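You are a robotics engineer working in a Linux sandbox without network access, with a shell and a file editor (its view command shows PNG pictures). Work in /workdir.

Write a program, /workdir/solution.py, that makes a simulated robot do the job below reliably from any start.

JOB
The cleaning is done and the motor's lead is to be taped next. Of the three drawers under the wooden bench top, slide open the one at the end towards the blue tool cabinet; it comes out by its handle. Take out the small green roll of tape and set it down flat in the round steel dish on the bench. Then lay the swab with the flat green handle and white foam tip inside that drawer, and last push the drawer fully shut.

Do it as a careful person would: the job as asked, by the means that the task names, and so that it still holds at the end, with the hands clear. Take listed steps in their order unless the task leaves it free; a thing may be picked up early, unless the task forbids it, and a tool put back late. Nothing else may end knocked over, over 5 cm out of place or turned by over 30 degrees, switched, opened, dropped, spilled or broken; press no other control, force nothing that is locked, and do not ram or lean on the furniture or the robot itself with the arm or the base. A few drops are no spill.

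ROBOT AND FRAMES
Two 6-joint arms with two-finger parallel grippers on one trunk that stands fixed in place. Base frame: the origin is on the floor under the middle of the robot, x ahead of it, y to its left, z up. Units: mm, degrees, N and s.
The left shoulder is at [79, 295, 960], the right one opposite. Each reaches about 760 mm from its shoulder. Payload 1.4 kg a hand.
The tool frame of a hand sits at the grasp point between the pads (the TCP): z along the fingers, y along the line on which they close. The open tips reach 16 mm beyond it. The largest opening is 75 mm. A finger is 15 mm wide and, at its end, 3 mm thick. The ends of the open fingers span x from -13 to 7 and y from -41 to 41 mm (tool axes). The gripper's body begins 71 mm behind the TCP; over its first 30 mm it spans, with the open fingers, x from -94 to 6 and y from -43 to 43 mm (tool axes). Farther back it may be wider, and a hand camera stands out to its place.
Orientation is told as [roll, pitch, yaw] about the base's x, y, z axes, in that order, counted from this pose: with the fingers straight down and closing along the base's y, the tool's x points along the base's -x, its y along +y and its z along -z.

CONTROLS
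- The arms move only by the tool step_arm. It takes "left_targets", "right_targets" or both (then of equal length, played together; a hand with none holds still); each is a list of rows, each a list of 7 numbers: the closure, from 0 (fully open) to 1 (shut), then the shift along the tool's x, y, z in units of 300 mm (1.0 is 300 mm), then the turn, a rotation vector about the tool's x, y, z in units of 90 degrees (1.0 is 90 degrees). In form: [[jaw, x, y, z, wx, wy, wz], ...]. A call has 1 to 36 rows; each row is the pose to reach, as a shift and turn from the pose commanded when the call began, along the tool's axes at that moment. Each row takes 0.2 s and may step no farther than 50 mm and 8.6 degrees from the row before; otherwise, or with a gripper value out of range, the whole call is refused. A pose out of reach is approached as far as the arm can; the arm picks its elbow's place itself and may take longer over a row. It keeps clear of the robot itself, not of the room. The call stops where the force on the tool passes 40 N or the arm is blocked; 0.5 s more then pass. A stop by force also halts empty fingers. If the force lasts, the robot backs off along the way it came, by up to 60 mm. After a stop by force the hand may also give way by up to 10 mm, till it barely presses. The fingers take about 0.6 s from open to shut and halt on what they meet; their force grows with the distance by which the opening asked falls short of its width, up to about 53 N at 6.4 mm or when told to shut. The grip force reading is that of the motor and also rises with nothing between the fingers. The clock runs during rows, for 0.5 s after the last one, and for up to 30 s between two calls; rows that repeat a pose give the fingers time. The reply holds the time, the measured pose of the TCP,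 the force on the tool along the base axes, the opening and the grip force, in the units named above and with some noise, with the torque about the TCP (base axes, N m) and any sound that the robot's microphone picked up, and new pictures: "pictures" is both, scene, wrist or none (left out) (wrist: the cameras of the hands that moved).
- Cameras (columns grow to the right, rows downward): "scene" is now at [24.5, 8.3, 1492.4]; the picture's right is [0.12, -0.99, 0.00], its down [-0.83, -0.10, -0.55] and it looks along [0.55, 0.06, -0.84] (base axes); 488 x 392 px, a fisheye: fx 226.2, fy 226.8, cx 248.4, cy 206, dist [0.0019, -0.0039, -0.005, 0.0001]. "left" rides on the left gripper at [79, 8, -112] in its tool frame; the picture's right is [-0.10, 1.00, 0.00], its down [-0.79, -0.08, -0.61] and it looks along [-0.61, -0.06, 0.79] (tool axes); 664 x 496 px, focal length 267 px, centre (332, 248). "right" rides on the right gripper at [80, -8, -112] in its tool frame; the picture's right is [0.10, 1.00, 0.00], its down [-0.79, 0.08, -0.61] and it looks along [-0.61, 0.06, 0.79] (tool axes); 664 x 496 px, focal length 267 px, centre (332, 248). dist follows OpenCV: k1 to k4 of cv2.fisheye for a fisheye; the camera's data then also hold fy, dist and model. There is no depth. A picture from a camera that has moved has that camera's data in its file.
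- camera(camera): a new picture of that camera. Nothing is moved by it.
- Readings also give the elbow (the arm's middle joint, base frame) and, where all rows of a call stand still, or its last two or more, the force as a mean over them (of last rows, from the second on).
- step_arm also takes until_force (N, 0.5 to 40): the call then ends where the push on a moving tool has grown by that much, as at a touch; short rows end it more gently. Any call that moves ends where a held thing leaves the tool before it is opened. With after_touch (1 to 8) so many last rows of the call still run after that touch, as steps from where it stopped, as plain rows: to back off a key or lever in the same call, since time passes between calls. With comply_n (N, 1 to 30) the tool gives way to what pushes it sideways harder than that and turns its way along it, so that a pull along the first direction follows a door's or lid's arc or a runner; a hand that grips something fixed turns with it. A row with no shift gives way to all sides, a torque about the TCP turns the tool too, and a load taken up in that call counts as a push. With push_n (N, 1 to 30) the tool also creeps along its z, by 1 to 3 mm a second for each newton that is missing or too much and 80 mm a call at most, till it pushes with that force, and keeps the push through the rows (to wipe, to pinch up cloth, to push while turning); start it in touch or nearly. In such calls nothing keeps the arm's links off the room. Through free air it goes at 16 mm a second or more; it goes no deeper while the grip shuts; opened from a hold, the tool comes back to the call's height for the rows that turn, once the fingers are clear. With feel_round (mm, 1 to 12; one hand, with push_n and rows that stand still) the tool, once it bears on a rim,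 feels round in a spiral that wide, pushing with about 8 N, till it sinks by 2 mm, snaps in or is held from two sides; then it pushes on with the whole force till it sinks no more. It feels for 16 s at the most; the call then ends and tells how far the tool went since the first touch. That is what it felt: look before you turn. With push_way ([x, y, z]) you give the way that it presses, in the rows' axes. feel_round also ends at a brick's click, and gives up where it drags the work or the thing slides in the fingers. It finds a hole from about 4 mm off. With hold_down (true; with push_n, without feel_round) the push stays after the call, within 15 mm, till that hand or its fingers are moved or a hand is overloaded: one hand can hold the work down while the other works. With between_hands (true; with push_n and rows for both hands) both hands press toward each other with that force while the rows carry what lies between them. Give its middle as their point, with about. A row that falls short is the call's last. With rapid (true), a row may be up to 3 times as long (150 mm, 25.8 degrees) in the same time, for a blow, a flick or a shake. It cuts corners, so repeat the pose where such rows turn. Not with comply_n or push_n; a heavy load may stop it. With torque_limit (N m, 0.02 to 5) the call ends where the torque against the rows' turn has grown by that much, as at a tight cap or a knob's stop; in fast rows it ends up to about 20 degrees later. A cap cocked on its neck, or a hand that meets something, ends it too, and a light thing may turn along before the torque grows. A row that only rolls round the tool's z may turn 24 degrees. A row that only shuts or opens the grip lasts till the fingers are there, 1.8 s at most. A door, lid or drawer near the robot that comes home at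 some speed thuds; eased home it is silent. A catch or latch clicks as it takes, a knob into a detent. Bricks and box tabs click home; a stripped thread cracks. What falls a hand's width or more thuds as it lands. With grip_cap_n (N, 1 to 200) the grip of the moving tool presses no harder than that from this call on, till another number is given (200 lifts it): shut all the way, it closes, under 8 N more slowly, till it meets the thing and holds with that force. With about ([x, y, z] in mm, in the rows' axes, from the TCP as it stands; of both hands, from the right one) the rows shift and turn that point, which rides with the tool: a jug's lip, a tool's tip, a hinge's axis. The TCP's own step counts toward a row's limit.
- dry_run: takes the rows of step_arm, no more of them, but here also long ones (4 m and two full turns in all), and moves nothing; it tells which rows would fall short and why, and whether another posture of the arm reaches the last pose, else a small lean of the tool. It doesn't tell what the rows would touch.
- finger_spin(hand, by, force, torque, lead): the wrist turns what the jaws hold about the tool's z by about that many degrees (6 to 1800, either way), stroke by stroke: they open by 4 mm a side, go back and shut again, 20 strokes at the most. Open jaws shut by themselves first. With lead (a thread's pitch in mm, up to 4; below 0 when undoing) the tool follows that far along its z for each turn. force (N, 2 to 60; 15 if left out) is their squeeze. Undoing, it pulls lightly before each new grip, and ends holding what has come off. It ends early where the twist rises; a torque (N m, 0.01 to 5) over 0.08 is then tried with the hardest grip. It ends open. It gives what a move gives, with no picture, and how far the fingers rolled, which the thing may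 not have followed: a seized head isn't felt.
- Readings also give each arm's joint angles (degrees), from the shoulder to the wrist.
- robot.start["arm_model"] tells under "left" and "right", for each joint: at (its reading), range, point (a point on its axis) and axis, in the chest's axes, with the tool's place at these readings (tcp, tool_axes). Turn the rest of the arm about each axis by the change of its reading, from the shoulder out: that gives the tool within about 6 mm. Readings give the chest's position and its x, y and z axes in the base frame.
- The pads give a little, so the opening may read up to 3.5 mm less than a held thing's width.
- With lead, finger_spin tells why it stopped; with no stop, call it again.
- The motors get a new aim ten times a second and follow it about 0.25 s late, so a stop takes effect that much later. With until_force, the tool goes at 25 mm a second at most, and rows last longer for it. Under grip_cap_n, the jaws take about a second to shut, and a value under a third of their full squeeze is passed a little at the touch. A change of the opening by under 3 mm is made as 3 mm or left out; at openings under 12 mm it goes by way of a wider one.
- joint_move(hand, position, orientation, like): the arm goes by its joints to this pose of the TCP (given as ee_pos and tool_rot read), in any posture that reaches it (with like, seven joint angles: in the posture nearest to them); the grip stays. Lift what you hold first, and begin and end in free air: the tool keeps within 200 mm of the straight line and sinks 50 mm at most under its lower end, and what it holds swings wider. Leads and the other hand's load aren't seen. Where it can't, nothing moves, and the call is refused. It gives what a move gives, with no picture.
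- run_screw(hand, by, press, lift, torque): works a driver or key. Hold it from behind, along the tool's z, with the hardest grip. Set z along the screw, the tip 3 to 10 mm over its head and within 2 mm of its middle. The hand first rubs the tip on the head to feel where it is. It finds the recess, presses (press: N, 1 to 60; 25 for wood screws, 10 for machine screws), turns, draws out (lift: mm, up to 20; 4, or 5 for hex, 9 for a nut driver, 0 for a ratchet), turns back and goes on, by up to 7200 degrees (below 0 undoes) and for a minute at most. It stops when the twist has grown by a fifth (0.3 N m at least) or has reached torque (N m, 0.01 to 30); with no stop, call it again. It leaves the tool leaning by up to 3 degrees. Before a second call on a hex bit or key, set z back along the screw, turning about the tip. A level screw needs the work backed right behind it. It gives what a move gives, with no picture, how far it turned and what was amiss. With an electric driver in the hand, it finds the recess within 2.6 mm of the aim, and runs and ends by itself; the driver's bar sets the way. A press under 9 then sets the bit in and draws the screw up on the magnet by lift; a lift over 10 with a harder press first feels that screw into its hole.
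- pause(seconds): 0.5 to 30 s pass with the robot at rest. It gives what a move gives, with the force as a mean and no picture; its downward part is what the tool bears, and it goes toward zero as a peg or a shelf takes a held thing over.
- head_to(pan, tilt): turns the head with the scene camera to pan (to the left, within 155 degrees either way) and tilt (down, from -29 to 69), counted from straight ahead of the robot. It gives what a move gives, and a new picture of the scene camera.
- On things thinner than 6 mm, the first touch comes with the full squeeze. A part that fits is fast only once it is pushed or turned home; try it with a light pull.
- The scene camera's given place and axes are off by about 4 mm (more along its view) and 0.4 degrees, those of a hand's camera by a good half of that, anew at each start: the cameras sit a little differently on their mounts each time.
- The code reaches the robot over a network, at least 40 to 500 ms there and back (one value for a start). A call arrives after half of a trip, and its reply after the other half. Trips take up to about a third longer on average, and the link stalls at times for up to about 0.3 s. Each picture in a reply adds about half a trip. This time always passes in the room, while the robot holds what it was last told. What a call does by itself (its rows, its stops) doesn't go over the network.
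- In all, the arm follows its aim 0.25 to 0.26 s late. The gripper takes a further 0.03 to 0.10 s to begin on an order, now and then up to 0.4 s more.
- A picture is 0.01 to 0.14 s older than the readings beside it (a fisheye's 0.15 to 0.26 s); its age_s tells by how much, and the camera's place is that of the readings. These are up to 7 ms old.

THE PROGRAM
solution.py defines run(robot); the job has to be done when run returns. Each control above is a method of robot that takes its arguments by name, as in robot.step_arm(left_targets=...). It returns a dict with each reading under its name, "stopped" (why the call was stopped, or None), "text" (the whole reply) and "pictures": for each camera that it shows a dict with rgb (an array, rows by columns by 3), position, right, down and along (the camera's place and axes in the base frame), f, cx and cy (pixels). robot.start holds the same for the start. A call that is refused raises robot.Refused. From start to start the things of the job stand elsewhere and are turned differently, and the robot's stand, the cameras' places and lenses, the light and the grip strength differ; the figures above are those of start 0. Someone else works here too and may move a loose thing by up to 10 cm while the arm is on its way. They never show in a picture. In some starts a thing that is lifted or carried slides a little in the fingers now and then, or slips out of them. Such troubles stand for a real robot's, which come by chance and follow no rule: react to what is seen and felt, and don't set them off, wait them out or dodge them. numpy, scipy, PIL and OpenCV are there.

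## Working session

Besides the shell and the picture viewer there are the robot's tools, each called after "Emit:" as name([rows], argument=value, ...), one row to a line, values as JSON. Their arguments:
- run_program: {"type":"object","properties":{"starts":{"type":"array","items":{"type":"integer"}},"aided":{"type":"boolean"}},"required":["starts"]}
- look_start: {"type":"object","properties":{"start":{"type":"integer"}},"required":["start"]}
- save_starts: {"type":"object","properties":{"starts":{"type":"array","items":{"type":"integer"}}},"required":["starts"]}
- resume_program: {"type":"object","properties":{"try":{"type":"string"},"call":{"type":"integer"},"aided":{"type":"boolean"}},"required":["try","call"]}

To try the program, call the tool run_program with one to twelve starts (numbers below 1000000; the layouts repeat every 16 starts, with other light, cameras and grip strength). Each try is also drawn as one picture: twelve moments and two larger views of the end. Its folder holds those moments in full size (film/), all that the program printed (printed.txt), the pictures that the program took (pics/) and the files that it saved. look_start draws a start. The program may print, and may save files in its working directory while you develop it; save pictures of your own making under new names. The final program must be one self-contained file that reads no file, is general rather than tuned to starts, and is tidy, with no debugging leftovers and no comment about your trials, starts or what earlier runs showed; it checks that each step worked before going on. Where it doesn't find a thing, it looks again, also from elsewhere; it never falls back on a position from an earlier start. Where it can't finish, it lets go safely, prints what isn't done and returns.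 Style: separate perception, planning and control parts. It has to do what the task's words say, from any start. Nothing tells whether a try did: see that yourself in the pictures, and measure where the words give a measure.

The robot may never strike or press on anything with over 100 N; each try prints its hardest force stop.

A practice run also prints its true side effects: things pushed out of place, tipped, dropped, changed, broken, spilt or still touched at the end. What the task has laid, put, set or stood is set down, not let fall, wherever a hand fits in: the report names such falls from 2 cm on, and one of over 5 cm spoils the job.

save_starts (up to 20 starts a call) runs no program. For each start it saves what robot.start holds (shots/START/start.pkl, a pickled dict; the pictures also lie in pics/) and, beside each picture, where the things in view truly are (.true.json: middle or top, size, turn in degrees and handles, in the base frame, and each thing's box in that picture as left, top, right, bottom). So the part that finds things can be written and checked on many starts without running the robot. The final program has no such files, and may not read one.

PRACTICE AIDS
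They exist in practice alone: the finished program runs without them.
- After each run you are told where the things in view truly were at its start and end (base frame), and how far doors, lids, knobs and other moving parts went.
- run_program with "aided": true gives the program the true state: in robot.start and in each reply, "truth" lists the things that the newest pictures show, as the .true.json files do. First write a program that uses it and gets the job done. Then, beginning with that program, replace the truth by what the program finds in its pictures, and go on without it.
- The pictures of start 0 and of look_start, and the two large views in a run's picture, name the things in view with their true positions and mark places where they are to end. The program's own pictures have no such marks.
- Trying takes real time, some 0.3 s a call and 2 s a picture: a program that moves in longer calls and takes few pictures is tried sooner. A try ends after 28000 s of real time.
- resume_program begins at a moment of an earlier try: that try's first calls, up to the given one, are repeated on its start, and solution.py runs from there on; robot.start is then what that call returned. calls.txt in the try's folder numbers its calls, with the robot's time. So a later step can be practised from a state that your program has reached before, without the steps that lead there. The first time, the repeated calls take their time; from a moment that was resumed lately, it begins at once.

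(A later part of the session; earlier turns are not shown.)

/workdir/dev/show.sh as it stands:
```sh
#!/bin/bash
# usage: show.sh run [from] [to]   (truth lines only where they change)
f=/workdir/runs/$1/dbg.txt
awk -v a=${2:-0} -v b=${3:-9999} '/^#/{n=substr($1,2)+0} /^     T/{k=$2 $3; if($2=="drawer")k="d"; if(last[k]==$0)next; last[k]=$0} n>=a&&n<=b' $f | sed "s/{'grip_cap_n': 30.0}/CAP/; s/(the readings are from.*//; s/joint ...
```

Emit:
run_program(starts=[16,17,19,24,26,23,29,30,31,32,34,45], aided=true)

```text
start 16: the program ran to its end; ended at 423 s after 185 calls; force stops 0; side effects: none; picture: runs/040_start16/film.png
truly, at the start (base frame, mm): right bench drawer middle [750.0, 254.0, 691.0], slid to 0.0 (shut 0.0, open 330.0); steel parts dish middle [691.0, 347.0, 813.0], turned 125.0 degrees; foam swab middle [439.0, 443.0, 806.0], turned -30.0 degrees
truly, at the end (base frame, mm): right bench drawer middle [750.0, 254.0, 691.0], slid to -0.0 (shut 0.0, open 330.0); insulating tape middle [692.0, 348.0, 813.0], turned 57.0 degrees; steel parts dish middle [692.0, 347.0, 813.0], turned 125.0 degrees
truly, parts that move: right bench drawer slides from 0 (shut) to 330 (open) mm: 0 at the start, 0 to 293.6 on the way, -0 at the end; middle bench drawer slides from 0 (shut) to 330 (open) mm: 0 at the start, 0 to 0 on the way, 0 at the end; motor pulley turns from 0 (shut) to 360 (open) degrees: -0 at the start, -0 to -0 on the way, -0 at the end; left bench drawer slides from 0 (shut) to 330 (open) mm: 0 at the start, 0 to 0 on the way, 0 at the end
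drop tape [605.5 143.6 901.7] [([576.0, 74.0, 677.0], 0), ([556.0, 160.0, 701.0], 1), ([662.0, 26.0, 692.0], 0), ([436.0, 83.0, 680.0], 0)]
setback #54: the left arm was stopped on its way
drop swab [539.8 326.5 915.8] [([472.0, 382.0, 806.0], 1)]
setback #118: the left arm was stopped on its way
Done: the tape is in the dish, and the swab is in the shut drawer.

start 17: the program ran to its end; ended at 442 s after 170 calls; force stops 0; side effects: none; picture: runs/040_start17/film.png
truly, at the start (base frame, mm): right bench drawer middle [607.0, 99.0, 691.0], slid to 0.0 (shut 0.0, open 330.0); steel parts dish middle [709.0, 69.0, 813.0], turned -128.0 degrees; foam swab middle [416.0, -4.0, 806.0], turned -179.0 degrees; felt oiler middle [543.0, -133.0, 807.0], turned -132.0 degrees; new belt clip middle [675.0, -273.0, 810.0], turned -135.0 degrees
truly, at the end (base frame, mm): right bench drawer middle [607.0, 99.0, 691.0], slid to -0.0 (shut 0.0, open 330.0); insulating tape middle [710.0, 69.0, 813.0], turned 64.0 degrees; steel parts dish middle [709.0, 69.0, 813.0], turned -128.0 degrees
truly, parts that move: right bench drawer slides from 0 (shut) to 330 (open) mm: 0 at the start, 0 to 296.5 on the way, -0 at the end; middle bench drawer slides from 0 (shut) to 330 (open) mm: 0 at the start, 0 to 0 on the way, 0 at the end
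drop tape [528.8 178.1 912.3] [([460.0, 246.0, 677.0], 0), ([511.0, 295.0, 701.0], 1), ([377.0, 188.0, 692.0], 0), ([434.0, 415.0, 680.0], 0)]
setback #46: the left arm was stopped on its way
drop swab [409.5 -27.6 897.3] [([420.0, 29.0, 806.0], 1)]
setback #108: the left arm was stopped on its way
Done: the tape is in the dish, and the swab is in the shut drawer.

start 19: the program ran to its end; ended at 419 s after 176 calls; force stops 0; side effects: none; picture: runs/040_start19/film.png
truly, at the start (base frame, mm): right bench drawer middle [715.0, 148.0, 691.0], slid to 0.0 (shut 0.0, open 330.0); steel parts dish middle [650.0, 396.0, 813.0], turned -54.0 degrees; foam swab middle [430.0, 236.0, 806.0], turned 114.0 degrees; star screwdriver middle [531.0, 509.0, 813.0], turned 45.0 degrees; middle bench drawer middle [417.0, 445.0, 691.0], slid to 0.0 (shut 0.0, open 330.0); sponge middle [343.0, 767.0, 816.0]; left bench drawer middle [119.0, 743.0, 691.0], slid to 0.0 (shut 0.0, open 330.0)
truly, at the end (base frame, mm): right bench drawer middle [715.0, 148.0, 691.0], slid to -0.0 (shut 0.0, open 330.0); insulating tape middle [655.0, 399.0, 813.0], turned -126.0 degrees; steel parts dish middle [650.0, 396.0, 813.0], turned -54.0 degrees; foam swab middle [718.0, 133.0, 674.0], turned 62.0 degrees; left bench drawer middle [119.0, 743.0, 691.0], slid to 0.0 (shut 0.0, open 330.0)
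truly, parts that move: right bench drawer slides from 0 (shut) to 330 (open) mm: 0 at the start, 0 to 307.4 on the way, -0 at the end; middle bench drawer slides from 0 (shut) to 330 (open) mm: 0 at the start, 0 to 0 on the way, 0 at the end; left bench drawer slides from 0 (shut) to 330 (open) mm: 0 at the start, 0 to 0 on the way, 0 at the end; motor pulley turns from 0 (shut) to 360 (open) degrees: -0 at the start, -0 to -0 on the way, -0 at the end; volts dial turns from 0 (shut) to 240 (open) degrees: 0 at the start, 0 to 0 on the way, 0 at the end
drop tape [664.4 255.1 895.5] [([663.0, 144.0, 809.0], 0), ([511.0, 44.0, 701.0], 1), ([617.0, -90.0, 692.0], 0)]
setback #49: the left arm was stopped on its way
drop swab [505.3 -95.1 781.7] [([498.0, -98.0, 674.0], 1)]
setback #111: the left arm was stopped on its way
Done: the tape is in the dish, and the swab is in the shut drawer.

start 24: the program ran to its end; ended at 661 s after 255 calls; force stops 0; side effects: swab was dropped, not set down; picture: runs/040_start24/film.png
truly, at the start (base frame, mm): right bench drawer middle [678.0, -184.0, 691.0], slid to 0.0 (shut 0.0, open 330.0); steel parts dish middle [775.0, -199.0, 813.0], turned 61.0 degrees; foam swab middle [515.0, -187.0, 806.0], turned -83.0 degrees
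truly, at the end (base frame, mm): right bench drawer middle [678.0, -184.0, 691.0], slid to -0.0 (shut 0.0, open 330.0); insulating tape middle [796.0, -197.0, 813.0], turned -175.0 degrees; steel parts dish middle [810.0, -194.0, 813.0], turned 62.0 degrees
truly, parts that move: right bench drawer slides from 0 (shut) to 330 (open) mm: 0 at the start, 0 to 301 on the way, -0 at the end; middle bench drawer slides from 0 (shut) to 330 (open) mm: 0 at the start, 0 to 0 on the way, 0 at the end
drop tape [331.8   4.1 758.7] [([327.0, 4.0, 677.0], 0), ([445.0, -91.0, 692.0], 0), ([501.0, 135.0, 680.0], 0), ([579.0, 15.0, 701.0], 1)]
setback #44: the left arm was stopped on its way
setback #117: the tape did not come to rest at its place
setback #128: the tape did not come to rest at its place
setback #142: the tape did not come to rest at its place
drop swab [410.   46.8 811.5] [([427.0, 93.0, 674.0], 1)]
setback #184: the right arm was stopped on its way
Done: the tape is in the dish, and the swab is in the shut drawer.

start 26: the program ran to its end; ended at 459 s after 177 calls; force stops 0; side effects: none; picture: runs/040_start26/film.png
truly, at the start (base frame, mm): right bench drawer middle [750.0, 254.0, 691.0], slid to 0.0 (shut 0.0, open 330.0); steel parts dish middle [713.0, 496.0, 813.0], turned 20.0 degrees; foam swab middle [611.0, 389.0, 806.0], turned -66.0 degrees; middle bench drawer middle [452.0, 551.0, 691.0], slid to 0.0 (shut 0.0, open 330.0)
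truly, at the end (base frame, mm): right bench drawer middle [750.0, 254.0, 691.0], slid to -0.0 (shut 0.0, open 330.0); insulating tape middle [723.0, 498.0, 813.0], turned 166.0 degrees; steel parts dish middle [713.0, 496.0, 813.0], turned 20.0 degrees
truly, parts that move: right bench drawer slides from 0 (shut) to 330 (open) mm: 0 at the start, 0 to 294.7 on the way, -0 at the end; middle bench drawer slides from 0 (shut) to 330 (open) mm: 0 at the start, 0 to 0 on the way, 0 at the end; left bench drawer slides from 0 (shut) to 330 (open) mm: 0 at the start, 0 to 0 on the way, 0 at the end
drop tape [595.9 -84.5 747.9] [([593.0, -79.0, 677.0], 0), ([661.0, 25.0, 692.0], 0), ([435.0, 82.0, 680.0], 0), ([555.0, 159.0, 701.0], 1)]
setback #50: the left arm was stopped on its way
drop swab [600.6 404.8 879.4] [([616.0, 390.0, 806.0], 1)]
setback #114: the left arm was stopped on its way
Done: the tape is in the dish, and the swab is in the shut drawer.

start 23: the program ran to its end; ended at 733 s after 282 calls; force stops 0; side effects: none; picture: runs/040_start23/film.png
truly, at the start (base frame, mm): right bench drawer middle [821.0, 183.0, 691.0], slid to 0.0 (shut 0.0, open 330.0); steel parts dish middle [693.0, 357.0, 813.0], turned 142.0 degrees; foam swab middle [573.0, 418.0, 806.0], turned -123.0 degrees; middle bench drawer middle [523.0, 481.0, 691.0], slid to 0.0 (shut 0.0, open 330.0)
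truly, at the end (base frame, mm): right bench drawer middle [821.0, 183.0, 691.0], slid to -0.0 (shut 0.0, open 330.0); insulating tape middle [697.0, 357.0, 813.0], turned 22.0 degrees; steel parts dish middle [693.0, 357.0, 813.0], turned 142.0 degrees
truly, parts that move: right bench drawer slides from 0 (shut) to 330 (open) mm: 0 at the start, 0 to 330 on the way, -0 at the end; middle bench drawer slides from 0 (shut) to 330 (open) mm: 0 at the start, 0 to 0 on the way, 0 at the end; left bench drawer slides from 0 (shut) to 330 (open) mm: 0 at the start, 0 to 0 on the way, 0 at the end
drop tape [543.9 -95.9 726.5] [([532.0, -110.0, 677.0], 0), ([481.0, -14.0, 680.0], 0), ([601.0, 64.0, 701.0], 1), ([707.0, -70.0, 692.0], 0)]
setback #63: the right arm was stopped on its way
setback #91: the left arm was stopped on its way
setback #103: the tape is not where it was
drop swab [583.7 144.5 894.1] [([553.0, 108.0, 674.0], 1)]
setback #206: the left arm was stopped on its way
Done: the tape is in the dish, and the swab is in the shut drawer.

start 29: the program ran to its end; ended at 691 s after 207 calls; force stops 1, the hardest at 45 N; side effects: swab doesn't lie flat; picture: runs/040_start29/film.png
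truly, at the start (base frame, mm): right bench drawer middle [607.0, -43.0, 691.0], slid to 0.0 (shut 0.0, open 330.0); steel parts dish middle [630.0, -128.0, 813.0], turned 69.0 degrees; foam swab middle [451.0, -119.0, 806.0], turned -101.0 degrees; felt oiler middle [542.0, -275.0, 807.0], turned -132.0 degrees; new belt clip middle [675.0, -414.0, 810.0], turned -135.0 degrees
truly, at the end (base frame, mm): right bench drawer middle [607.0, -43.0, 691.0], slid to 0.0 (shut 0.0, open 330.0); insulating tape middle [633.0, -130.0, 813.0], turned -175.0 degrees; steel parts dish middle [630.0, -128.0, 813.0], turned 69.0 degrees
truly, parts that move: right bench drawer slides from 0 (shut) to 330 (open) mm: 0 at the start, 0 to 330 on the way, 0 at the end; middle bench drawer slides from 0 (shut) to 330 (open) mm: 0 at the start, 0 to 0 on the way, 0 at the end
drop tape [298.4 161.6 765.8] [([301.0, 145.0, 677.0], 0), ([374.0, 50.0, 692.0], 0), ([431.0, 277.0, 680.0], 0), ([508.0, 157.0, 701.0], 1)]
setback #44: the right arm was stopped on its way
setback #57: the tape is not where it was
drop swab [332.8 119.2 906.5] [([387.0, 64.0, 709.0], 146)]
setback #124: the right arm was stopped on its way
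setback #134: the left arm was stopped on its way
setback #157: the swab is not where it was
setback #164: the swab is not where it was
Done: the tape is in the dish, and the swab is in the shut drawer.

start 30: the program ran to its end; ended at 440 s after 185 calls; force stops 0; side effects: none; picture: runs/040_start30/film.png
truly, at the start (base frame, mm): right bench drawer middle [678.0, -113.0, 691.0], slid to 0.0 (shut 0.0, open 330.0); steel parts dish middle [714.0, -151.0, 813.0], turned -31.0 degrees; foam swab middle [540.0, -130.0, 806.0], turned 46.0 degrees; felt oiler middle [645.0, -313.0, 807.0], turned -132.0 degrees
truly, at the end (base frame, mm): right bench drawer middle [678.0, -113.0, 691.0], slid to -0.0 (shut 0.0, open 330.0); insulating tape middle [713.0, -151.0, 813.0], turned 53.0 degrees; steel parts dish middle [714.0, -151.0, 813.0], turned -31.0 degrees
truly, parts that move: right bench drawer slides from 0 (shut) to 330 (open) mm: 0 at the start, 0 to 286.2 on the way, -0 at the end
drop tape [326.2  81.1 903.8] [([325.0, 75.0, 677.0], 0), ([456.0, -31.0, 692.0], 0), ([512.0, 195.0, 680.0], 0), ([590.0, 75.0, 701.0], 1)]
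setback #50: the right arm was stopped on its way
drop swab [ 538.6 -134.7  898.1] [([540.0, -130.0, 806.0], 1)]
setback #115: the right arm was stopped on its way
Done: the tape is in the dish, and the swab is in the shut drawer.

start 31: the program ran to its end; ended at 466 s after 181 calls; force stops 0; side effects: none; picture: runs/040_start31/film.png
truly, at the start (base frame, mm): right bench drawer middle [607.0, -114.0, 691.0], slid to 0.0 (shut 0.0, open 330.0); steel parts dish middle [758.0, -107.0, 813.0], turned 26.0 degrees; foam swab middle [548.0, -90.0, 806.0], turned -120.0 degrees; felt oiler middle [605.0, -283.0, 807.0], turned -132.0 degrees; new belt clip middle [675.0, -485.0, 810.0], turned -135.0 degrees
truly, at the end (base frame, mm): right bench drawer middle [607.0, -114.0, 691.0], slid to -0.0 (shut 0.0, open 330.0); insulating tape middle [740.0, -113.0, 813.0], turned -15.0 degrees; steel parts dish middle [747.0, -111.0, 813.0], turned 24.0 degrees
truly, parts that move: right bench drawer slides from 0 (shut) to 330 (open) mm: 0 at the start, 0 to 304.1 on the way, -0 at the end; middle bench drawer slides from 0 (shut) to 330 (open) mm: 0 at the start, 0 to 0 on the way, 0 at the end; motor pulley turns from 0 (shut) to 360 (open) degrees: -0 at the start, -0 to -0 on the way, -0 at the end
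drop tape [ 404.4 -142.2  900.9] [([408.0, -126.0, 809.0], 0), ([372.0, -18.0, 692.0], 0), ([506.0, 88.0, 701.0], 1), ([428.0, 208.0, 680.0], 0)]
setback #55: the right arm was stopped on its way
drop swab [540.5 -96.2 898.6] [([566.0, -110.0, 809.0], 90)]
setback #118: the right arm was stopped on its way
Done: the tape is in the dish, and the swab is in the shut drawer.

start 32: the program ran to its end; ended at 429 s after 183 calls; force stops 0; side effects: none; picture: runs/040_start32/film.png
truly, at the start (base frame, mm): right bench drawer middle [750.0, 254.0, 691.0], slid to 0.0 (shut 0.0, open 330.0); steel parts dish middle [692.0, 346.0, 813.0], turned 125.0 degrees; foam swab middle [439.0, 443.0, 806.0], turned -31.0 degrees
truly, at the end (base frame, mm): right bench drawer middle [750.0, 254.0, 691.0], slid to -0.0 (shut 0.0, open 330.0); insulating tape middle [694.0, 344.0, 813.0], turned 118.0 degrees; steel parts dish middle [692.0, 346.0, 813.0], turned 125.0 degrees
truly, parts that move: right bench drawer slides from 0 (shut) to 330 (open) mm: 0 at the start, 0 to 292.6 on the way, -0 at the end; middle bench drawer slides from 0 (shut) to 330 (open) mm: 0 at the start, 0 to 0 on the way, 0 at the end; left bench drawer slides from 0 (shut) to 330 (open) mm: 0 at the start, 0 to 0 on the way, 0 at the end
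drop tape [538.3 -34.4 748.4] [([527.0, -21.0, 677.0], 0), ([663.0, 26.0, 692.0], 0), ([437.0, 83.0, 680.0], 0), ([557.0, 160.0, 701.0], 1)]
setback #51: the left arm was stopped on its way
drop swab [549.  -37.6 888.6] [([538.0, -23.0, 674.0], 179)]
setback #118: the left arm was stopped on its way
Done: the tape is in the dish, and the swab is in the shut drawer.

start 34: the program ran to its end; ended at 481 s after 187 calls; force stops 0; side effects: none; picture: runs/040_start34/film.png
truly, at the start (base frame, mm): right bench drawer middle [678.0, -114.0, 691.0], slid to 0.0 (shut 0.0, open 330.0); steel parts dish middle [660.0, -36.0, 813.0], turned -147.0 degrees; foam swab middle [565.0, -174.0, 806.0], turned 41.0 degrees
truly, at the end (base frame, mm): right bench drawer middle [678.0, -114.0, 691.0], slid to -0.0 (shut 0.0, open 330.0); insulating tape middle [663.0, -36.0, 813.0], turned 104.0 degrees; steel parts dish middle [660.0, -36.0, 813.0], turned -147.0 degrees
truly, parts that move: right bench drawer slides from 0 (shut) to 330 (open) mm: 0 at the start, 0 to 307.7 on the way, -0 at the end; middle bench drawer slides from 0 (shut) to 330 (open) mm: 0 at the start, 0 to 0 on the way, 0 at the end
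drop tape [387.9  76.6 713.4] [([384.0, 74.0, 677.0], 0), ([440.0, -16.0, 692.0], 0), ([497.0, 210.0, 680.0], 0), ([574.0, 90.0, 701.0], 1)]
setback #41: the right arm was stopped on its way
setback #54: the tape is not where it was
drop swab [ 562.7 -179.9  831.5] [([564.0, -171.0, 806.0], 1)]
setback #120: the right arm was stopped on its way
Done: the tape is in the dish, and the swab is in the shut drawer.

start 45: the program ran to its end; ended at 424 s after 159 calls; force stops 0; side effects: none; picture: runs/040_start45/film.png
truly, at the start (base frame, mm): right bench drawer middle [607.0, -43.0, 691.0], slid to 0.0 (shut 0.0, open 330.0); steel parts dish middle [630.0, -128.0, 813.0], turned 69.0 degrees; foam swab middle [451.0, -119.0, 806.0], turned -101.0 degrees; felt oiler middle [541.0, -276.0, 807.0], turned -132.0 degrees; new belt clip middle [675.0, -414.0, 810.0], turned -135.0 degrees
truly, at the end (base frame, mm): right bench drawer middle [607.0, -43.0, 691.0], slid to 0.0 (shut 0.0, open 330.0); insulating tape middle [625.0, -130.0, 813.0], turned 142.0 degrees; steel parts dish middle [631.0, -128.0, 813.0], turned 69.0 degrees
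truly, parts that move: right bench drawer slides from 0 (shut) to 330 (open) mm: 0 at the start, 0 to 303.5 on the way, 0 at the end; middle bench drawer slides from 0 (shut) to 330 (open) mm: 0 at the start, 0 to 0 on the way, 0 at the end
drop tape [408.5  64.4 900.7] [([316.0, 177.0, 677.0], 180), ([372.0, 52.0, 692.0], 0), ([506.0, 158.0, 701.0], 1), ([429.0, 278.0, 680.0], 0)]
setback #45: the right arm was stopped on its way
setback #100: the swab is not where it was
drop swab [296.8 132.2 696. ] [([301.0, 121.0, 674.0], 1)]
Done: the tape is in the dish, and the swab is in the shut drawer.
```

```bash
cd /workdir; dev/show.sh 040_start24 96 160 | grep -v "   fit"
```

```text
#96 t=275.6 r n=2 p=[422.9 51.8 728.2] F=[-3.3 -2.9 1.8] o=75.1 g=0.0   
#97 t=276.6 r n=2 p=[419.4 49.2 720.9] F=[0.5 0.3 1.8] o=75.1 g=0.0   
#98 t=277.6 r n=2 p=[422.7 51.5 716.6] F=[-2.4 -2.2 2.9] o=75.1 g=0.2   
#99 t=278.5 r n=2 p=[419.7 47.7 707.9] F=[0.1 0.3 2.4] o=75.1 g=0.1   
#100 t=279.5 r n=2 p=[421.6 53.8 705.5] F=[-2.5 -2.4 2.6] o=75.1 g=0.1   
#101 t=280.5 r n=2 p=[419.5 46.4 696.4] F=[-0.8 1.6 3.0] o=75.1 g=0.0   
#102 t=281.5 r n=2 p=[421.9 53.1 694.0] F=[-2.9 -3.5 4.2] o=75.1 g=0.1   
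     T drawer 300.8
#103 t=282.4 r n=2 p=[424.1 52.3 693.2] F=[-0.1 0.5 5.2] o=75.1 g=0.1   
#104 t=283.4 r n=2 p=[427.1 54.0 693.2] F=[-6.6 -6.0 9.2] o=75.1 g=0.0   
     T drawer 300.2
OFFSET 1.14 [ 5.6 -0.5  4.6]
#105 t=284.4 r n=2 p=[428.0 54.0 694.9] F=[-0.5 1.1 -2.1] o=75.1 g=0.1   
#106 t=286.4 r n=3 p=[427.9 53.9 694.7] F=[0.0 -0.3 0.1] o=59.2 g=28.2 CAP  
     T drawer 300.3
     T tape [430.0 46.0 678.0] -161.0 0
#107 t=288.2 r n=6 p=[417.7 46.8 721.9] F=[-1.2 0.2 -2.3] o=59.2 g=28.9   
     T tape [419.0 38.0 705.0] -160.0 2
#108 t=289.8 r n=5 p=[417.4 49.0 761.9] F=[1.0 2.4 -4.2] o=59.2 g=28.4   
     T tape [420.0 40.0 745.0] -160.0 2
PUT 0.0/75.0 right t60.0 h15 [ 756.1 -199.1  833.3] hov[-20.5  -5.5  70. ] peek63 goal=True q=[ 6.8 72.  43.1  5.1  7.1 -4.1]
#109 t=298.2 r n=21 p=[745.7 -200.4 925.2] F=[-17.1 -0.8 -1.4] o=59.2 g=28.6   
     T tape [747.0 -196.0 903.0] -178.0 15
#110 pause t=299.9 [-122.9 519.6 1005.1] [1.4 -1.8 -1.7] [745.7 -200.4 925.7] [-9.6 -0.3 -0.8]
#111 camera {'camera': 'right'} 
DISH (array([ 7.8 -0.  20.7]) array([ -0.   -3.6 -15.2])) (array([ 771.2 -205.   813.3]) array([ 4.9 -2.3 -1.4]))
#112 t=304.8 r n=6 p=[747.2 -211.5 885.7] F=[0.5 0.0 2.2] o=59.2 g=27.8   
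     T tape [749.0 -206.0 863.0] 180.0 16
#113 pause t=306.5 [-123.0 519.7 1005.1] [1.2 -0.6 -0.8] [747.2 -211.6 885.4] [-0.3 0.0 1.0]
     T tape [749.0 -206.0 862.0] 180.0 16
#114 camera {'camera': 'right'} 
DISH (array([ 5.9 -0.3 24.2]) array([  4.4  -3.6 -16.4])) (array([ 770.7 -205.   812.8]) array([ 4.6 -2.4 -1.4]))
#115 t=310.3 r n=4 p=[748.4 -208.8 867.1] F=[-2.1 -0.4 2.8] o=59.2 g=27.9   
     T tape [752.0 -206.0 845.0] 180.0 18
     T dish [780.0 -198.0 813.0] 61.0 0
#116 t=311.1 r n=1 p=[748.4 -209.0 866.9] F=[7.4 1.0 2.1] o=59.2 g=28.0   
     T tape [752.0 -206.0 844.0] 180.0 18
     T dish [780.0 -198.0 815.0] 61.0 2
#117 t=312.0 r n=2 p=[748.7 -211.6 865.9] F=[-4.4 -0.5 4.4] o=59.2 g=28.0   
     T dish [780.0 -198.0 814.0] 61.0 2
LOWERED 19.79
SETBACK the tape did not come to rest at its place
#118 t=313.8 r n=6 p=[745.5 -213.6 885.2] F=[-4.4 0.1 -2.9] o=59.2 g=27.9   
     T tape [747.0 -208.0 861.0] 180.0 14
     T dish [781.0 -198.0 813.0] 61.0 0
#119 t=316.2 r n=9 p=[720.4 -217.3 908.6] F=[9.0 0.5 -0.4] o=59.2 g=28.1   
     T tape [723.0 -212.0 884.0] 180.0 14
PUT 0.0/75.0 right t60.0 h15 [ 756.1 -199.1  833.3] hov[-20.5  -5.5  70. ] peek63 goal=True q=[ 6.8 72.  43.1  5.1  7.1 -4.1]
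#120 t=321.4 r n=7 p=[730.3 -208.7 924.6] F=[-8.0 -0.4 -1.3] o=59.2 g=28.2   
     T tape [733.0 -208.0 902.0] -178.0 15
#121 pause t=323.1 [-123.1 519.8 1005.0] [1.6 -0.7 -0.6] [730.4 -208.5 924.7] [-7.6 -0.9 0.1]
#122 camera {'camera': 'right'} 
DISH (array([ 6.7 -0.3 22.2]) array([  0.1  -4.3 -15.3])) (array([ 775.4 -200.8  812.9]) array([ 4.8 -2.3 -0.9]))
#123 t=327.7 r n=6 p=[750.9 -207.3 888.5] F=[-10.3 -0.6 -0.2] o=59.2 g=28.0   
     T tape [753.0 -202.0 865.0] 180.0 15
#124 pause t=329.5 [-123.1 519.8 1005.0] [1.3 -0.7 -0.8] [751.0 -207.4 888.6] [-8.9 0.3 -0.1]
     T tape [753.0 -202.0 865.0] 180.0 16
#125 camera {'camera': 'right'} 
DISH (array([ 6.9 -0.  22. ]) array([  4.2  -4.1 -16.4])) (array([ 776.5 -204.1  813. ]) array([ 4.7 -2.6 -1.6]))
#126 t=333.1 r n=4 p=[753.6 -208.5 866.7] F=[-14.8 -0.3 3.5] o=59.2 g=28.1   
     T tape [757.0 -202.0 845.0] -180.0 17
     T dish [782.0 -198.0 813.0] 61.0 0
#127 t=333.9 r n=1 p=[755.8 -209.1 866.8] F=[-13.9 -0.3 2.4] o=59.2 g=28.4   
     T tape [758.0 -203.0 844.0] 180.0 17
     T dish [784.0 -198.0 813.0] 61.0 0
#128 t=334.9 r n=2 p=[758.9 -209.3 867.4] F=[5.1 0.6 3.8] o=59.2 g=27.7   
     T tape [762.0 -203.0 845.0] 180.0 18
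     T dish [788.0 -197.0 813.0] 62.0 0
LOWERED 21.09
SETBACK the tape did not come to rest at its place
#129 t=336.4 r n=5 p=[748.6 -208.6 881.3] F=[4.0 -0.1 -3.6] o=59.2 g=27.7   
     T tape [751.0 -207.0 856.0] 180.0 14
#130 t=338.7 r n=8 p=[729.8 -216.5 914.3] F=[15.2 2.9 -1.1] o=59.2 g=27.4   
     T tape [732.0 -211.0 889.0] 180.0 15
PUT 0.0/75.0 right t60.0 h15 [ 756.1 -199.1  833.3] hov[-20.5  -5.5  70. ] peek63 goal=True q=[ 6.8 72.  43.1  5.1  7.1 -4.1]
#131 t=344.2 r n=7 p=[732.1 -208.0 924.9] F=[-8.0 -0.9 -0.2] o=59.2 g=28.2   
     T tape [735.0 -207.0 902.0] -178.0 15
#132 pause t=346.0 [-123.2 519.8 1005.0] [0.7 -1.0 -0.7] [732.1 -207.8 924.9] [-7.7 -1.3 0.3]
#133 camera {'camera': 'right'} 
DISH (array([ 7.3  0.  21. ]) array([  0.5  -4.3 -15. ])) (array([ 782.2 -199.8  813.1]) array([ 4.6 -2.1 -1. ]))
#134 t=350.6 r n=8 p=[760.9 -206.9 888.7] F=[-17.1 -1.0 -1.0] o=59.2 g=27.7   
     T tape [763.0 -201.0 866.0] -180.0 16
#135 t=351.6 r n=2 p=[756.1 -203.5 877.9] F=[1.2 -0.3 -1.3] o=59.2 g=27.6   
     T tape [758.0 -201.0 853.0] -180.0 14
#136 t=352.6 r n=2 p=[761.1 -205.8 896.4] F=[10.2 0.9 -1.8] o=59.2 g=28.0   
     T tape [763.0 -201.0 871.0] -180.0 16
#137 t=353.8 r n=3 p=[760.2 -206.9 886.4] F=[-7.1 -0.6 1.3] o=59.2 g=28.0   
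     T tape [762.0 -201.0 863.0] -180.0 15
#138 pause t=355.6 [-123.2 519.8 1005.0] [0.5 -0.9 0.2] [760.2 -207.0 886.4] [-2.6 -0.5 0.4]
     T tape [762.0 -202.0 863.0] -180.0 15
#139 camera {'camera': 'right'} 
DISH (array([ 6.8 -0.  21.9]) array([  4.1  -4.4 -16.2])) (array([ 784.2 -203.   812.9]) array([ 4.7 -2.5 -1.8]))
#140 t=359.9 r n=4 p=[761.8 -207.9 866.7] F=[0.2 0.6 4.3] o=59.2 g=28.5   
     T tape [764.0 -202.0 844.0] 180.0 16
     T dish [791.0 -197.0 813.0] 62.0 0
#141 t=360.6 r n=1 p=[763.8 -207.6 867.2] F=[5.0 1.0 3.9] o=59.2 g=28.2   
     T tape [766.0 -202.0 845.0] 180.0 17
     T dish [793.0 -197.0 813.0] 62.0 0
#142 t=361.6 r n=2 p=[763.5 -207.9 866.2] F=[-4.1 -0.3 3.7] o=59.2 g=27.9   
     T tape [766.0 -202.0 844.0] 180.0 17
     T dish [794.0 -196.0 814.0] 62.0 1
LOWERED 20.06
SETBACK the tape did not come to rest at its place
#143 t=363.2 r n=5 p=[759.7 -208.5 885.5] F=[13.6 1.5 -2.6] o=59.2 g=27.3   
     T tape [761.0 -203.0 860.0] -180.0 15
     T dish [794.0 -196.0 813.0] 62.0 0
#144 t=365.6 r n=9 p=[736.7 -215.7 911.6] F=[8.4 1.3 -0.8] o=59.2 g=27.6   
     T tape [739.0 -210.0 887.0] 179.0 14
PUT 0.0/75.0 right t60.0 h15 [ 756.1 -199.1  833.3] hov[-20.5  -5.5  70. ] peek63 goal=True q=[ 6.8 72.  43.1  5.1  7.1 -4.1]
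#145 t=371.4 r n=7 p=[731.6 -207.9 910.2] F=[-2.1 -0.2 -1.7] o=59.2 g=27.9   
     T tape [734.0 -207.0 887.0] -178.0 13
#146 pause t=373.2 [-123.2 519.8 1004.9] [0.7 -1.0 0.1] [731.7 -207.8 910.6] [3.0 0.8 0.1]
#147 camera {'camera': 'right'} 
DISH (array([ 6.8  0.4 21.6]) array([  0.2  -2.9 -15.2])) (array([ 788.6 -198.7  813.6]) array([ 4.7 -2.5 -1.2]))
#148 t=378.4 r n=11 p=[763.5 -206.0 890.5] F=[-9.6 -0.2 0.2] o=59.2 g=28.0   
     T tape [765.0 -200.0 867.0] 180.0 15
#149 pause t=380.2 [-123.3 519.8 1004.9] [0.0 -0.4 0.0] [763.6 -206.1 890.6] [-9.4 0.0 0.6]
#150 camera {'camera': 'right'} 
DISH (array([ 7.  -0.2 21.3]) array([  4.4  -4.2 -16.4])) (array([ 790.2 -202.2  813.3]) array([ 4.8 -2.4 -1.8]))
#151 t=384.0 r n=5 p=[769.1 -208.5 866.5] F=[8.4 1.7 2.7] o=59.2 g=27.8   
     T tape [770.0 -202.0 843.0] 180.0 16
     T dish [800.0 -196.0 813.0] 62.0 0
#152 t=384.8 r n=1 p=[768.4 -205.2 865.4] F=[-2.0 -0.4 2.3] o=59.2 g=28.1   
     T tape [770.0 -202.0 843.0] 179.0 16
     T dish [800.0 -196.0 814.0] 62.0 1
#153 t=385.8 r n=2 p=[767.3 -208.6 858.9] F=[-2.2 0.9 5.3] o=59.2 g=28.1   
     T tape [769.0 -203.0 837.0] 179.0 16
     T dish [799.0 -196.0 827.0] 64.0 21
#154 t=386.6 r n=1 p=[769.4 -206.1 859.2] F=[-10.0 -1.0 5.7] o=59.2 g=27.4   
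     T tape [771.0 -202.0 837.0] 179.0 17
     T dish [802.0 -196.0 827.0] 64.0 21
#155 t=387.5 r n=2 p=[769.7 -208.5 858.7] F=[-4.4 -0.3 4.9] o=59.2 g=27.7   
     T tape [772.0 -202.0 837.0] 179.0 17
LOWERED 12.11
#156 t=388.7 r n=3 p=[772.4 -207.5 866.1] F=[1.2 -0.1 1.2] o=59.2 g=28.0   
     T tape [775.0 -202.0 842.0] 179.0 18
     T dish [810.0 -194.0 813.0] 62.0 0
#157 t=390.1 r n=3 p=[771.6 -207.3 864.8] F=[-3.5 -0.3 0.6] o=73.1 g=0.2 CAP  
     T tape [796.0 -197.0 813.0] -175.0 0
#158 t=391.5 r n=4 p=[765.9 -204.9 893.7] F=[14.9 -0.1 -1.1] o=73.1 g=0.0   
#159 t=393.8 r n=9 p=[744.0 -213.5 918.8] F=[9.5 1.7 -0.3] o=73.1 g=0.0   
#160 pause t=395.6 [-123.3 519.8 1004.8] [0.0 -0.3 0.0] [743.9 -213.6 918.7] [8.5 1.0 -0.3]
```

```bash
cd /workdir; dev/show.sh 040_start24 178 240 | grep -v "   fit"
```

```text
#178 t=446.4 r n=1 p=[512.4 -189.7 815.8] F=[3.2 1.9 5.5] o=44.4 g=0.9   
#179 t=447.2 r n=1 p=[511.5 -187.4 815.0] F=[-1.1 -0.6 8.3] o=44.4 g=1.1   
OFFSET -3.78 [ 1.2 -0.6  7.2]
#180 t=449.8 r n=3 p=[509.1 -188.2 814.7] F=[1.7 0.5 9.0] o=11.3 g=26.1 CAP  
     T swab [512.0 -188.0 806.0] -82.0 1
#181 t=451.4 r n=5 p=[514.3 -186.3 845.8] F=[0.8 0.2 -2.4] o=11.3 g=25.7   
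     T swab [517.0 -184.0 834.0] -82.0 0
#182 t=452.9 r n=5 p=[515.1 -188.9 896.0] F=[-7.8 -3.5 -3.5] o=11.3 g=26.1   
     T swab [518.0 -186.0 885.0] -82.0 1
PUT 3.819102845045182e-15/44.0 right t0.0 h46 [393.5  29.8 684.1] hov[ 0.  0. 70.] peek27 goal=True q=[44.7 77.8 47.3 55.   0.  -0.8]
#183 t=464.2 r n=13 p=[410.0 47.0 811.6] F=[-2.5 -3.5 0.9] o=21.2 g=0.1   ['heard: thud']
     T swab [427.0 93.0 674.0] -50.0 1
#184 pause t=466.3 [-123.3 519.7 1004.6] [1.0 -0.3 0.2] [410.0 46.8 811.5] [0.6 -0.3 1.5]
DROP
SETBACK the right arm was stopped on its way
#185 joint_move
#186 t=476.2 r n=29 p=[38.4 -599.8 1010.1] F=[0.0 3.1 -1.9] o=21.2 g=0.1   
#187 t=478.3 r n=8 p=[-123.1 -518.6 1005.0] F=[1.6 0.7 -0.1] o=21.2 g=0.1   
#188 head_to {'pan': -5.249441145624637 'tilt': 55.0} 
OPENED 296.94
LOCATED swab [435.8  94.2 673.5] -44.46 [ 809.6 -191.9  800. ]
TAKE 0.0/44.0 left t-5.0 h-56 [436.4  93.4 684.5] hov[ 0.  0. 70.] peek27 goal=False q=[-32.   70.9  63.   50.7   2.1  24.4]
#189 t=497.9 l n=22 p=[330.5 211.7 1003.7] F=[-0.1 0.8 -0.4] o=44.1 g=0.0   
#190 t=501.1 l n=13 p=[442.6 87.6 768.1] F=[-5.2 2.6 0.5] o=44.1 g=0.1   
#191 pause t=502.8 [442.7 87.5 768.2] [-5.2 3.0 1.1] [-123.5 -518.3 1004.8] [1.0 0.0 0.3]
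#192 camera {'camera': 'left'} 
SEEN swab [425.9  89.6 681.6] -48.7 [ 6.9 -0.5 -1.7]
#193 t=505.4 l n=3 p=[427.6 86.7 763.2] F=[-9.6 8.9 2.5] o=44.1 g=0.0   
#194 t=506.8 l n=4 p=[425.9 88.2 720.2] F=[-1.7 1.9 1.7] o=44.1 g=0.0   
#195 pause t=508.6 [425.8 88.3 720.2] [-0.8 0.7 1.5] [-123.5 -518.2 1004.7] [0.6 0.4 -0.7]
#196 camera {'camera': 'left'} 
SEEN swab [426.5  92.2 682.8] -48.66 [ 8.5 -1.1 -1.8]
#197 t=510.7 l n=2 p=[428.0 90.3 713.2] F=[0.9 -0.5 -1.1] o=44.1 g=0.0   
#198 t=511.7 l n=2 p=[427.7 92.6 705.7] F=[2.0 -1.1 1.5] o=44.1 g=0.1   
#199 t=512.7 l n=2 p=[432.3 86.3 700.5] F=[1.0 -0.2 0.8] o=44.1 g=0.0   
#200 t=513.7 l n=2 p=[426.7 89.4 693.9] F=[1.8 -1.9 0.7] o=44.1 g=0.1   
#201 t=514.6 l n=2 p=[430.1 89.9 690.4] F=[-4.7 2.7 2.9] o=44.1 g=0.4   
#202 t=515.6 l n=2 p=[429.8 88.4 689.8] F=[3.8 -4.2 5.3] o=44.1 g=0.0   
#203 t=516.4 l n=1 p=[430.3 89.6 689.6] F=[0.5 -1.8 8.5] o=44.1 g=0.1   
OFFSET -4.22 [ 3.6 -2.1  7.1]
#204 t=519.0 l n=3 p=[428.1 89.5 688.1] F=[0.8 -1.9 8.1] o=11.3 g=25.9 CAP  
     T drawer 300.4
     T swab [424.0 91.0 675.0] -63.0 7
#205 t=520.8 l n=6 p=[426.9 91.9 716.6] F=[2.0 -2.3 -2.7] o=11.3 g=25.6   
     T drawer 300.8
     T swab [423.0 93.0 702.0] -63.0 7
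#206 t=522.1 l n=4 p=[429.1 91.7 766.4] F=[-0.7 0.2 -2.5] o=11.3 g=25.8   
     T swab [425.0 93.0 752.0] -63.0 7
PUT 2.111361485824356e-14/44.0 left t-5.0 h16 [407.2  40.7 684.5] hov[ 0.  0. 70.] peek27 goal=True q=[-31.1  68.1  69.   46.4  -3.6 -46.6]
#207 t=534.5 l n=18 p=[406.9 31.9 779.9] F=[-2.9 0.6 2.0] o=11.3 g=26.7   
     T swab [401.0 28.0 768.0] 13.0 13
#208 t=535.9 l n=4 p=[397.8 39.9 728.0] F=[-7.3 3.2 2.4] o=11.3 g=26.8   
     T swab [392.0 36.0 716.0] 13.0 12
#209 t=537.1 l n=3 p=[402.9 33.9 708.8] F=[-1.6 1.3 1.2] o=11.3 g=26.9   
     T swab [398.0 32.0 696.0] 13.0 12
#210 t=538.1 l n=2 p=[399.1 39.0 701.3] F=[0.5 -0.3 0.7] o=11.3 g=27.3   
     T swab [393.0 35.0 689.0] 13.0 12
#211 t=539.0 l n=2 p=[402.3 37.5 696.4] F=[-4.8 2.8 1.6] o=11.3 g=27.4   
     T swab [397.0 34.0 684.0] 13.0 12
#212 t=540.0 l n=2 p=[401.7 36.0 694.5] F=[4.2 -1.7 3.7] o=11.3 g=26.8   
     T swab [397.0 34.0 683.0] 13.0 10
#213 t=540.8 l n=1 p=[401.2 36.3 693.0] F=[0.7 -0.8 4.6] o=11.3 g=27.0   
     T drawer 300.9
     T swab [397.0 34.0 682.0] 13.0 9
#214 t=541.8 l n=2 p=[402.1 36.0 689.6] F=[-1.5 2.0 4.5] o=11.3 g=26.8   
     T swab [397.0 35.0 679.0] 13.0 7
#215 t=542.5 l n=1 p=[401.8 36.4 687.5] F=[2.9 -1.4 4.1] o=11.3 g=26.9   
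     T swab [397.0 35.0 677.0] 14.0 5
#216 t=543.3 l n=1 p=[401.0 37.1 685.5] F=[-2.2 2.9 6.0] o=11.3 g=26.5   
     T swab [397.0 35.0 675.0] 14.0 5
#217 t=544.3 l n=2 p=[401.8 36.3 685.4] F=[-5.7 4.5 6.5] o=11.3 g=26.6   
#218 t=545.3 l n=2 p=[401.5 36.5 685.2] F=[-2.5 2.3 8.3] o=11.3 g=26.7   
LOWERED -8.62
#219 t=546.2 l n=2 p=[401.3 36.7 686.2] F=[-2.0 0.6 -0.1] o=11.3 g=27.2   
#220 t=547.4 l n=3 p=[400.3 39.7 687.0] F=[-1.1 1.8 1.1] o=23.2 g=0.1 CAP  
     T drawer 300.5
     T swab [397.0 35.0 674.0] 14.0 1
#221 t=549.0 l n=5 p=[396.2 40.4 726.5] F=[7.5 -4.4 -3.3] o=23.2 g=0.0   
     T swab [396.0 36.0 674.0] 14.0 1
#222 t=550.4 l n=4 p=[407.1 30.1 783.7] F=[8.9 -6.3 -1.6] o=23.2 g=0.0   
#223 t=560.9 l n=36 p=[-118.9 520.8 1002.8] F=[3.3 -4.9 -3.7] o=23.2 g=0.1   
#224 t=561.7 l n=1 p=[-121.5 518.1 1003.1] F=[2.3 -2.1 -1.4] o=23.2 g=0.0   
#225 head_to {'pan': -5.249441145624637 'tilt': 55.0} 
OPENED 296.94
LOCATED swab [403.8  39.3 673.5] 15.54 [ 809.7 -192.   800. ]
#226 t=577.1 l n=33 p=[335.0 194.0 718.6] F=[-0.9 -1.2 1.6] o=75.1 g=0.2   
#227 t=578.2 l n=2 p=[324.3 190.3 716.6] F=[0.2 2.9 2.2] o=75.1 g=0.1   
#228 pause t=579.9 [324.0 190.3 716.6] [-0.2 -0.2 1.4] [-123.6 -517.8 1004.4] [-1.2 0.8 0.1]
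#229 camera {'camera': 'left'} 
HANDLE [-1.  -0.5 -4.7] [ 0.4  3.3 -0.3]
#230 t=582.6 l n=2 p=[331.0 193.2 708.6] F=[-0.2 -2.3 0.0] o=56.0 g=0.1   
#231 t=584.0 l n=2 p=[322.5 189.9 712.8] F=[-0.1 1.1 -2.2] o=42.9 g=0.1   
#232 t=584.8 l n=1 p=[329.8 193.5 711.4] F=[-0.8 -1.0 2.7] o=42.9 g=0.2   
#233 t=585.6 l n=1 p=[324.0 190.7 710.4] F=[-0.5 1.4 1.9] o=42.9 g=0.1   
#234 t=586.6 l n=2 p=[329.0 173.2 706.3] F=[0.1 1.9 1.6] o=42.9 g=0.0   
#235 t=588.8 l n=8 p=[333.7 150.3 697.2] F=[1.3 2.4 1.3] o=42.9 g=0.0 {'until_force': 16.0}  
#236 t=591.5 l n=3 p=[332.6 149.6 698.5] F=[0.1 0.0 -1.0] o=9.9 g=30.4 CAP  
     T drawer 301.0
#237 t=594.7 l n=13 p=[409.3 74.3 698.0] F=[-3.7 2.2 3.5] o=9.9 g=30.2   
     T drawer 196.5
     T swab [470.0 -38.0 674.0] 14.0 1
#238 t=598.9 l n=18 p=[484.6 -1.9 698.3] F=[-5.2 5.2 4.3] o=9.9 g=30.5   
     T drawer 90.9
     T swab [545.0 -112.0 674.0] 14.0 1
#239 t=601.3 l n=9 p=[512.4 -30.1 698.5] F=[-6.5 5.6 5.7] o=9.9 g=30.2   
     T drawer 51.7
     T swab [572.0 -140.0 674.0] 14.0 1
#240 t=609.1 l n=36 p=[547.7 -65.6 699.0] F=[-8.0 5.6 4.7] o=9.9 g=30.0 {'until_force': 15.0}  
     T drawer 2.7
     T swab [607.0 -175.0 674.0] 14.0 1
```

```bash
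cd /workdir; dev/show.sh 040_start24 45 96 | grep -v "^#\|   fit"; cat dev/t56.py; cat dev/replay.py | head -40; diff /tmp/src_v22/20_perception.py src/20_perception.py
```

```text
OPENED 298.94
LOCATED tape [332.8   6.8 677. ] 0.0 [ 774.3 -195.5  800. ]
TAKE 0.0/75.0 left t0.0 h-15 [330.9   7.3 686. ] hov[ 0.  0. 70.] peek34 goal=False q=[-44.1  59.6  85.6  34.7   0.  -29.1]
SEEN tape [325.7   8.4 679.4] -0.0 [ 1.8 -1.3  0.4]
SEEN tape [328.    7.4 678.6] 0.0 [ 2.5 -0.4  0.4]
     T drawer 300.9
OFFSET -2.79 [-3.2  0.9  6.2]
     T tape [327.0 4.0 678.0] -146.0 0
     T tape [326.0 7.0 711.0] -145.0 0
     T tape [331.0 1.0 752.0] -146.0 1
PUT 0.0/75.0 left t0.0 h-30 [431.8  48.7 686. ] hov[ 0.  0. 70.] peek34 goal=False q=[-33.7  71.3  60.5  48.2   0.   -3.7]
     T tape [432.0 39.0 763.0] -161.0 3
     T tape [425.0 47.0 710.0] -161.0 1
     T tape [430.0 44.0 691.0] -161.0 1
     T tape [428.0 46.0 684.0] -161.0 1
     T tape [429.0 45.0 678.0] -161.0 1
LOWERED -2.09
     T tape [430.0 45.0 679.0] -161.0 1
     T tape [431.0 44.0 677.0] -161.0 0
     T drawer 301.0
OPENED 296.94
LOCATED tape [436.7  47.3 677. ] 0.0 [ 774.5 -195.3  800. ]
TAKE 0.0/75.0 right t45.0 h30 [430.   43.5 683.1] hov[ 0.  0. 70.] peek43 goal=False q=[ 45.5  57.3 106.1 -27.3 -10.9  11.1]
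SEEN tape [426.5  52.9 686.1] 0.0 [ 6.4 -0.4  1.2]
SEEN tape [426.9  53.3 686. ] 0.0 [ 6.6 -0.   1.4]
from replay import *
import time
def hv(L,n):
    i=[k for k,(t,kw,r) in enumerate(L) if kw.get('n',0)>=n and t=='camera'][0]
    sd,pic=list(L[i][2]['pictures'].items())[0]; last=[r for t,kw,r in L[:i+1] if 'left_ee_pos' in r][-1]
    return S.hand_view(pic,pose(last,sd),last[sd+'_opening']),truth_at(L,i),pic,pose(last,sd)
if __name__=='__main__':
  S.dbg=lambda *a:print('    ',*[np.round(x,2) if not isinstance(x,str) else x for x in a[:4]])
  for d,ns in (('038_start19',(33,72,79,93,99,115,151,158,215,222,236,242,262)),('038_start18',(33,55)),('035_start45',(30,61,66,70)),('038_start17',(51,57,64,67,97,104))):
    L=log('/workdir/runs/'+d)
    for n in ns:
        v,th,_,_=hv(L,n);t0=time.time();p=S.search_tape(v);t=th['insulating tape']
        print(d,n,'%.1fs'%(time.time()-t0),t['centre'],t['tilt'],p and (p.position-t['centre'],round(np.degrees(np.arccos(abs(p.axes[2,2])))),round(float(S.heading_of(p.axes[:,2]*np.sign(p.axes[2,2]))))))
"""rebuild the Job's state from a logged run: replay(run, n) -> job after locate on head picture n"""
from data import *
import re
class Fake:
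    Refused=RuntimeError
    def __init__(s,L): s.start=L[0][2]
def postures_at(L,n):
    r=[r for t,kw,r in L if kw.get('n')==n][0]
    out={}
    for sd in S.SIDES:
        a=S.Arm(Fake(L),sd);a.reply=r;out[sd]=a.posture
    return r,out
def heads(L): return [kw['n'] for t,kw,r in L if t=='head_to']
def survey(L):
    ns=heads(L)[:3];pics=[postures_at(L,n)[0]['pictures']['scene'] for n in ns];cast=S.colour_cast(pics)
    views=[S.scene_view(p,cast,postures_at(L,n)[1]) for p,n in zip(pics,ns)]
    b=S.find_bench(views);b=S.sharpen_bench(views,S.bench_towards(b,S.find_cabinet(views,b)));return cast,b
def believed_opened(L,b):
    calls=[(kw,r) for t,kw,r in L if t=='step_arm']
    i=[k for k,(kw,r) in enumerate(calls) if 'grip_cap_n' in kw][:2]
    sd='left' if 'left_targets' in calls[i[0]][0] else 'right'
    j=i[1]-2
    return (np.array(calls[i[0]][1][sd+'_ee_pos'])-calls[j][1][sd+'_ee_pos'])@b.inward,sd
def view(L,n,cast):
    r,q=postures_at(L,n);return S.scene_view(r['pictures']['scene'],cast,q)
def world(L,n,cast,b,opened,thing):
    v=view(L,n,cast);dish=S.find_dish([v],b).position
    pose=S.find_thing(thing,v,b,opened,[dish] if thing is S.SWAB else [])
    pose=[p for p in pose if thing is S.SWAB or p.position[2]<760 or b.to_bench(p.position)[0]>-600][0]
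    patches=(S.bench_clutter([v],b).without([dish],S.DISH_RADIUS+36.),*S.drawer_clutter([v],b,opened))
    cl=tuple(p.without(pose.place(thing.balls[:,:3]),26.) for p in patches)
    return S.World(S.PARKED,b,opened,cl,dish),pose
384c384
< def find_thing(thing, view, bench, opened, decoys):
---
> def find_thing(thing, view, bench, opened, decoys, strictness=1.0):
386c386
<     return [pose for pose in find_likenesses(thing, [view], bench, opened)
---
>     return [pose for pose in find_likenesses(thing, [view], bench, opened, strictness)
509,510c509,511
<     """Both edges of the green top face, which pales in a glare, and the foot and sides of the wall."""
<     rings = [circle(TAPE_RADIUS, TAPE_HEIGHT / 2), circle(TAPE_CORE, TAPE_HEIGHT / 2, 24)]
---
>     """Both edges of the green face in view, which pales in a glare, and the foot and sides of the wall."""
>     face = np.copysign(TAPE_HEIGHT / 2, (view.position - pose.position) @ pose.axes[:, 2])
>     rings = [circle(TAPE_RADIUS, face), circle(TAPE_CORE, face, 24)]
512c513
<     low = wall[:, 2] < TAPE_HEIGHT / 2 - 1
---
>     low = np.abs(wall[:, 2] - face) > 1
592c593
< def rough_matches(view, outline, pose_of, reach):
---
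> def rough_matches(view, outline, pose_of, reach, count):
600c601
<     matches, spreads = [], np.linspace(0, 1, 48)[:, None]**0.25
---
>     matches, spreads = [], np.linspace(0, 1, 12 * count)[:, None]**0.25
613c614
<             for _, values, points, pixels in sorted(matches, key=lambda match: -match[0])[:4]]
---
>             for _, values, points, pixels in sorted(matches, key=lambda match: -match[0])[:count]]
641c642
< def fit_outline(view, outline, pose_of, reach, least_share=0.5):
---
> def fit_outline(view, outline, pose_of, reach, least_share=0.5, tries=4):
644c645
<                for values in rough_matches(view, outline, pose_of, reach)]
---
>                for values in rough_matches(view, outline, pose_of, reach, tries)]
710a712,739
> def search_tape(view, place):
>     """The pose of the largest green patch, if that is the tape in any attitude near a place, or None."""
>     labels, count = ndimage.label(ndimage.binary_opening(greenness(view.colours) > 0.12, iterations=2))
>     if not count:
>         return None
>     patch = np.argwhere(labels == 1 + np.bincount(labels.ravel())[1:].argmax())[:, ::-1]
>     rays = np.array([view.ray(pixel) for pixel in cv2.convexHull(np.int32(patch))[:, 0]])
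>     ends = rays[list(divmod((rays @ rays.T).argmin(), len(rays)))]
>     middle = view.position + ends.mean(0) * 2 * TAPE_RADIUS / np.linalg.norm(ends[0] - ends[1])
> 
>     def pose_of(values):
>         return Pose(middle + 8.0 * values[:3], view.axes @ rotation_matrix(values[3:6] * [50, 50, 0]))
> 
>     values = fit_outline(view, tape_outline, pose_of, 15.0, 0.65, tries=24)
>     if values is None or np.linalg.norm(pose_of(values).position - place) > 110.0:
>         return None
>     return come_to_rest(pose_of(values))
> 
> 
> def come_to_rest(tape):
>     """A sighted pose of the tape, level if it is nearly so, and on the surface if it is near that."""
>     normal = tape.axes[:, 2] * np.sign(tape.axes[2, 2])
>     lean = np.degrees(np.arccos(normal[2]))
>     axes = turn("z", heading_of(normal)) @ turn("y", lean if lean > 12.0 else 0.0)
>     gap = tape.position[2] + (TAPE_SOLID @ axes[2]).min() - surface_under(tape.position)
>     return Pose(tape.position - (gap if gap < 28.0 else 0.0) * UP, axes)
> 
> 
754a784,786
> 
>     def lies_flat(self, pose):
>         return pose.axes[2, 2] > 0.99 and pose.position[2] < surface_under(pose.position) + 2 * self.rest
```

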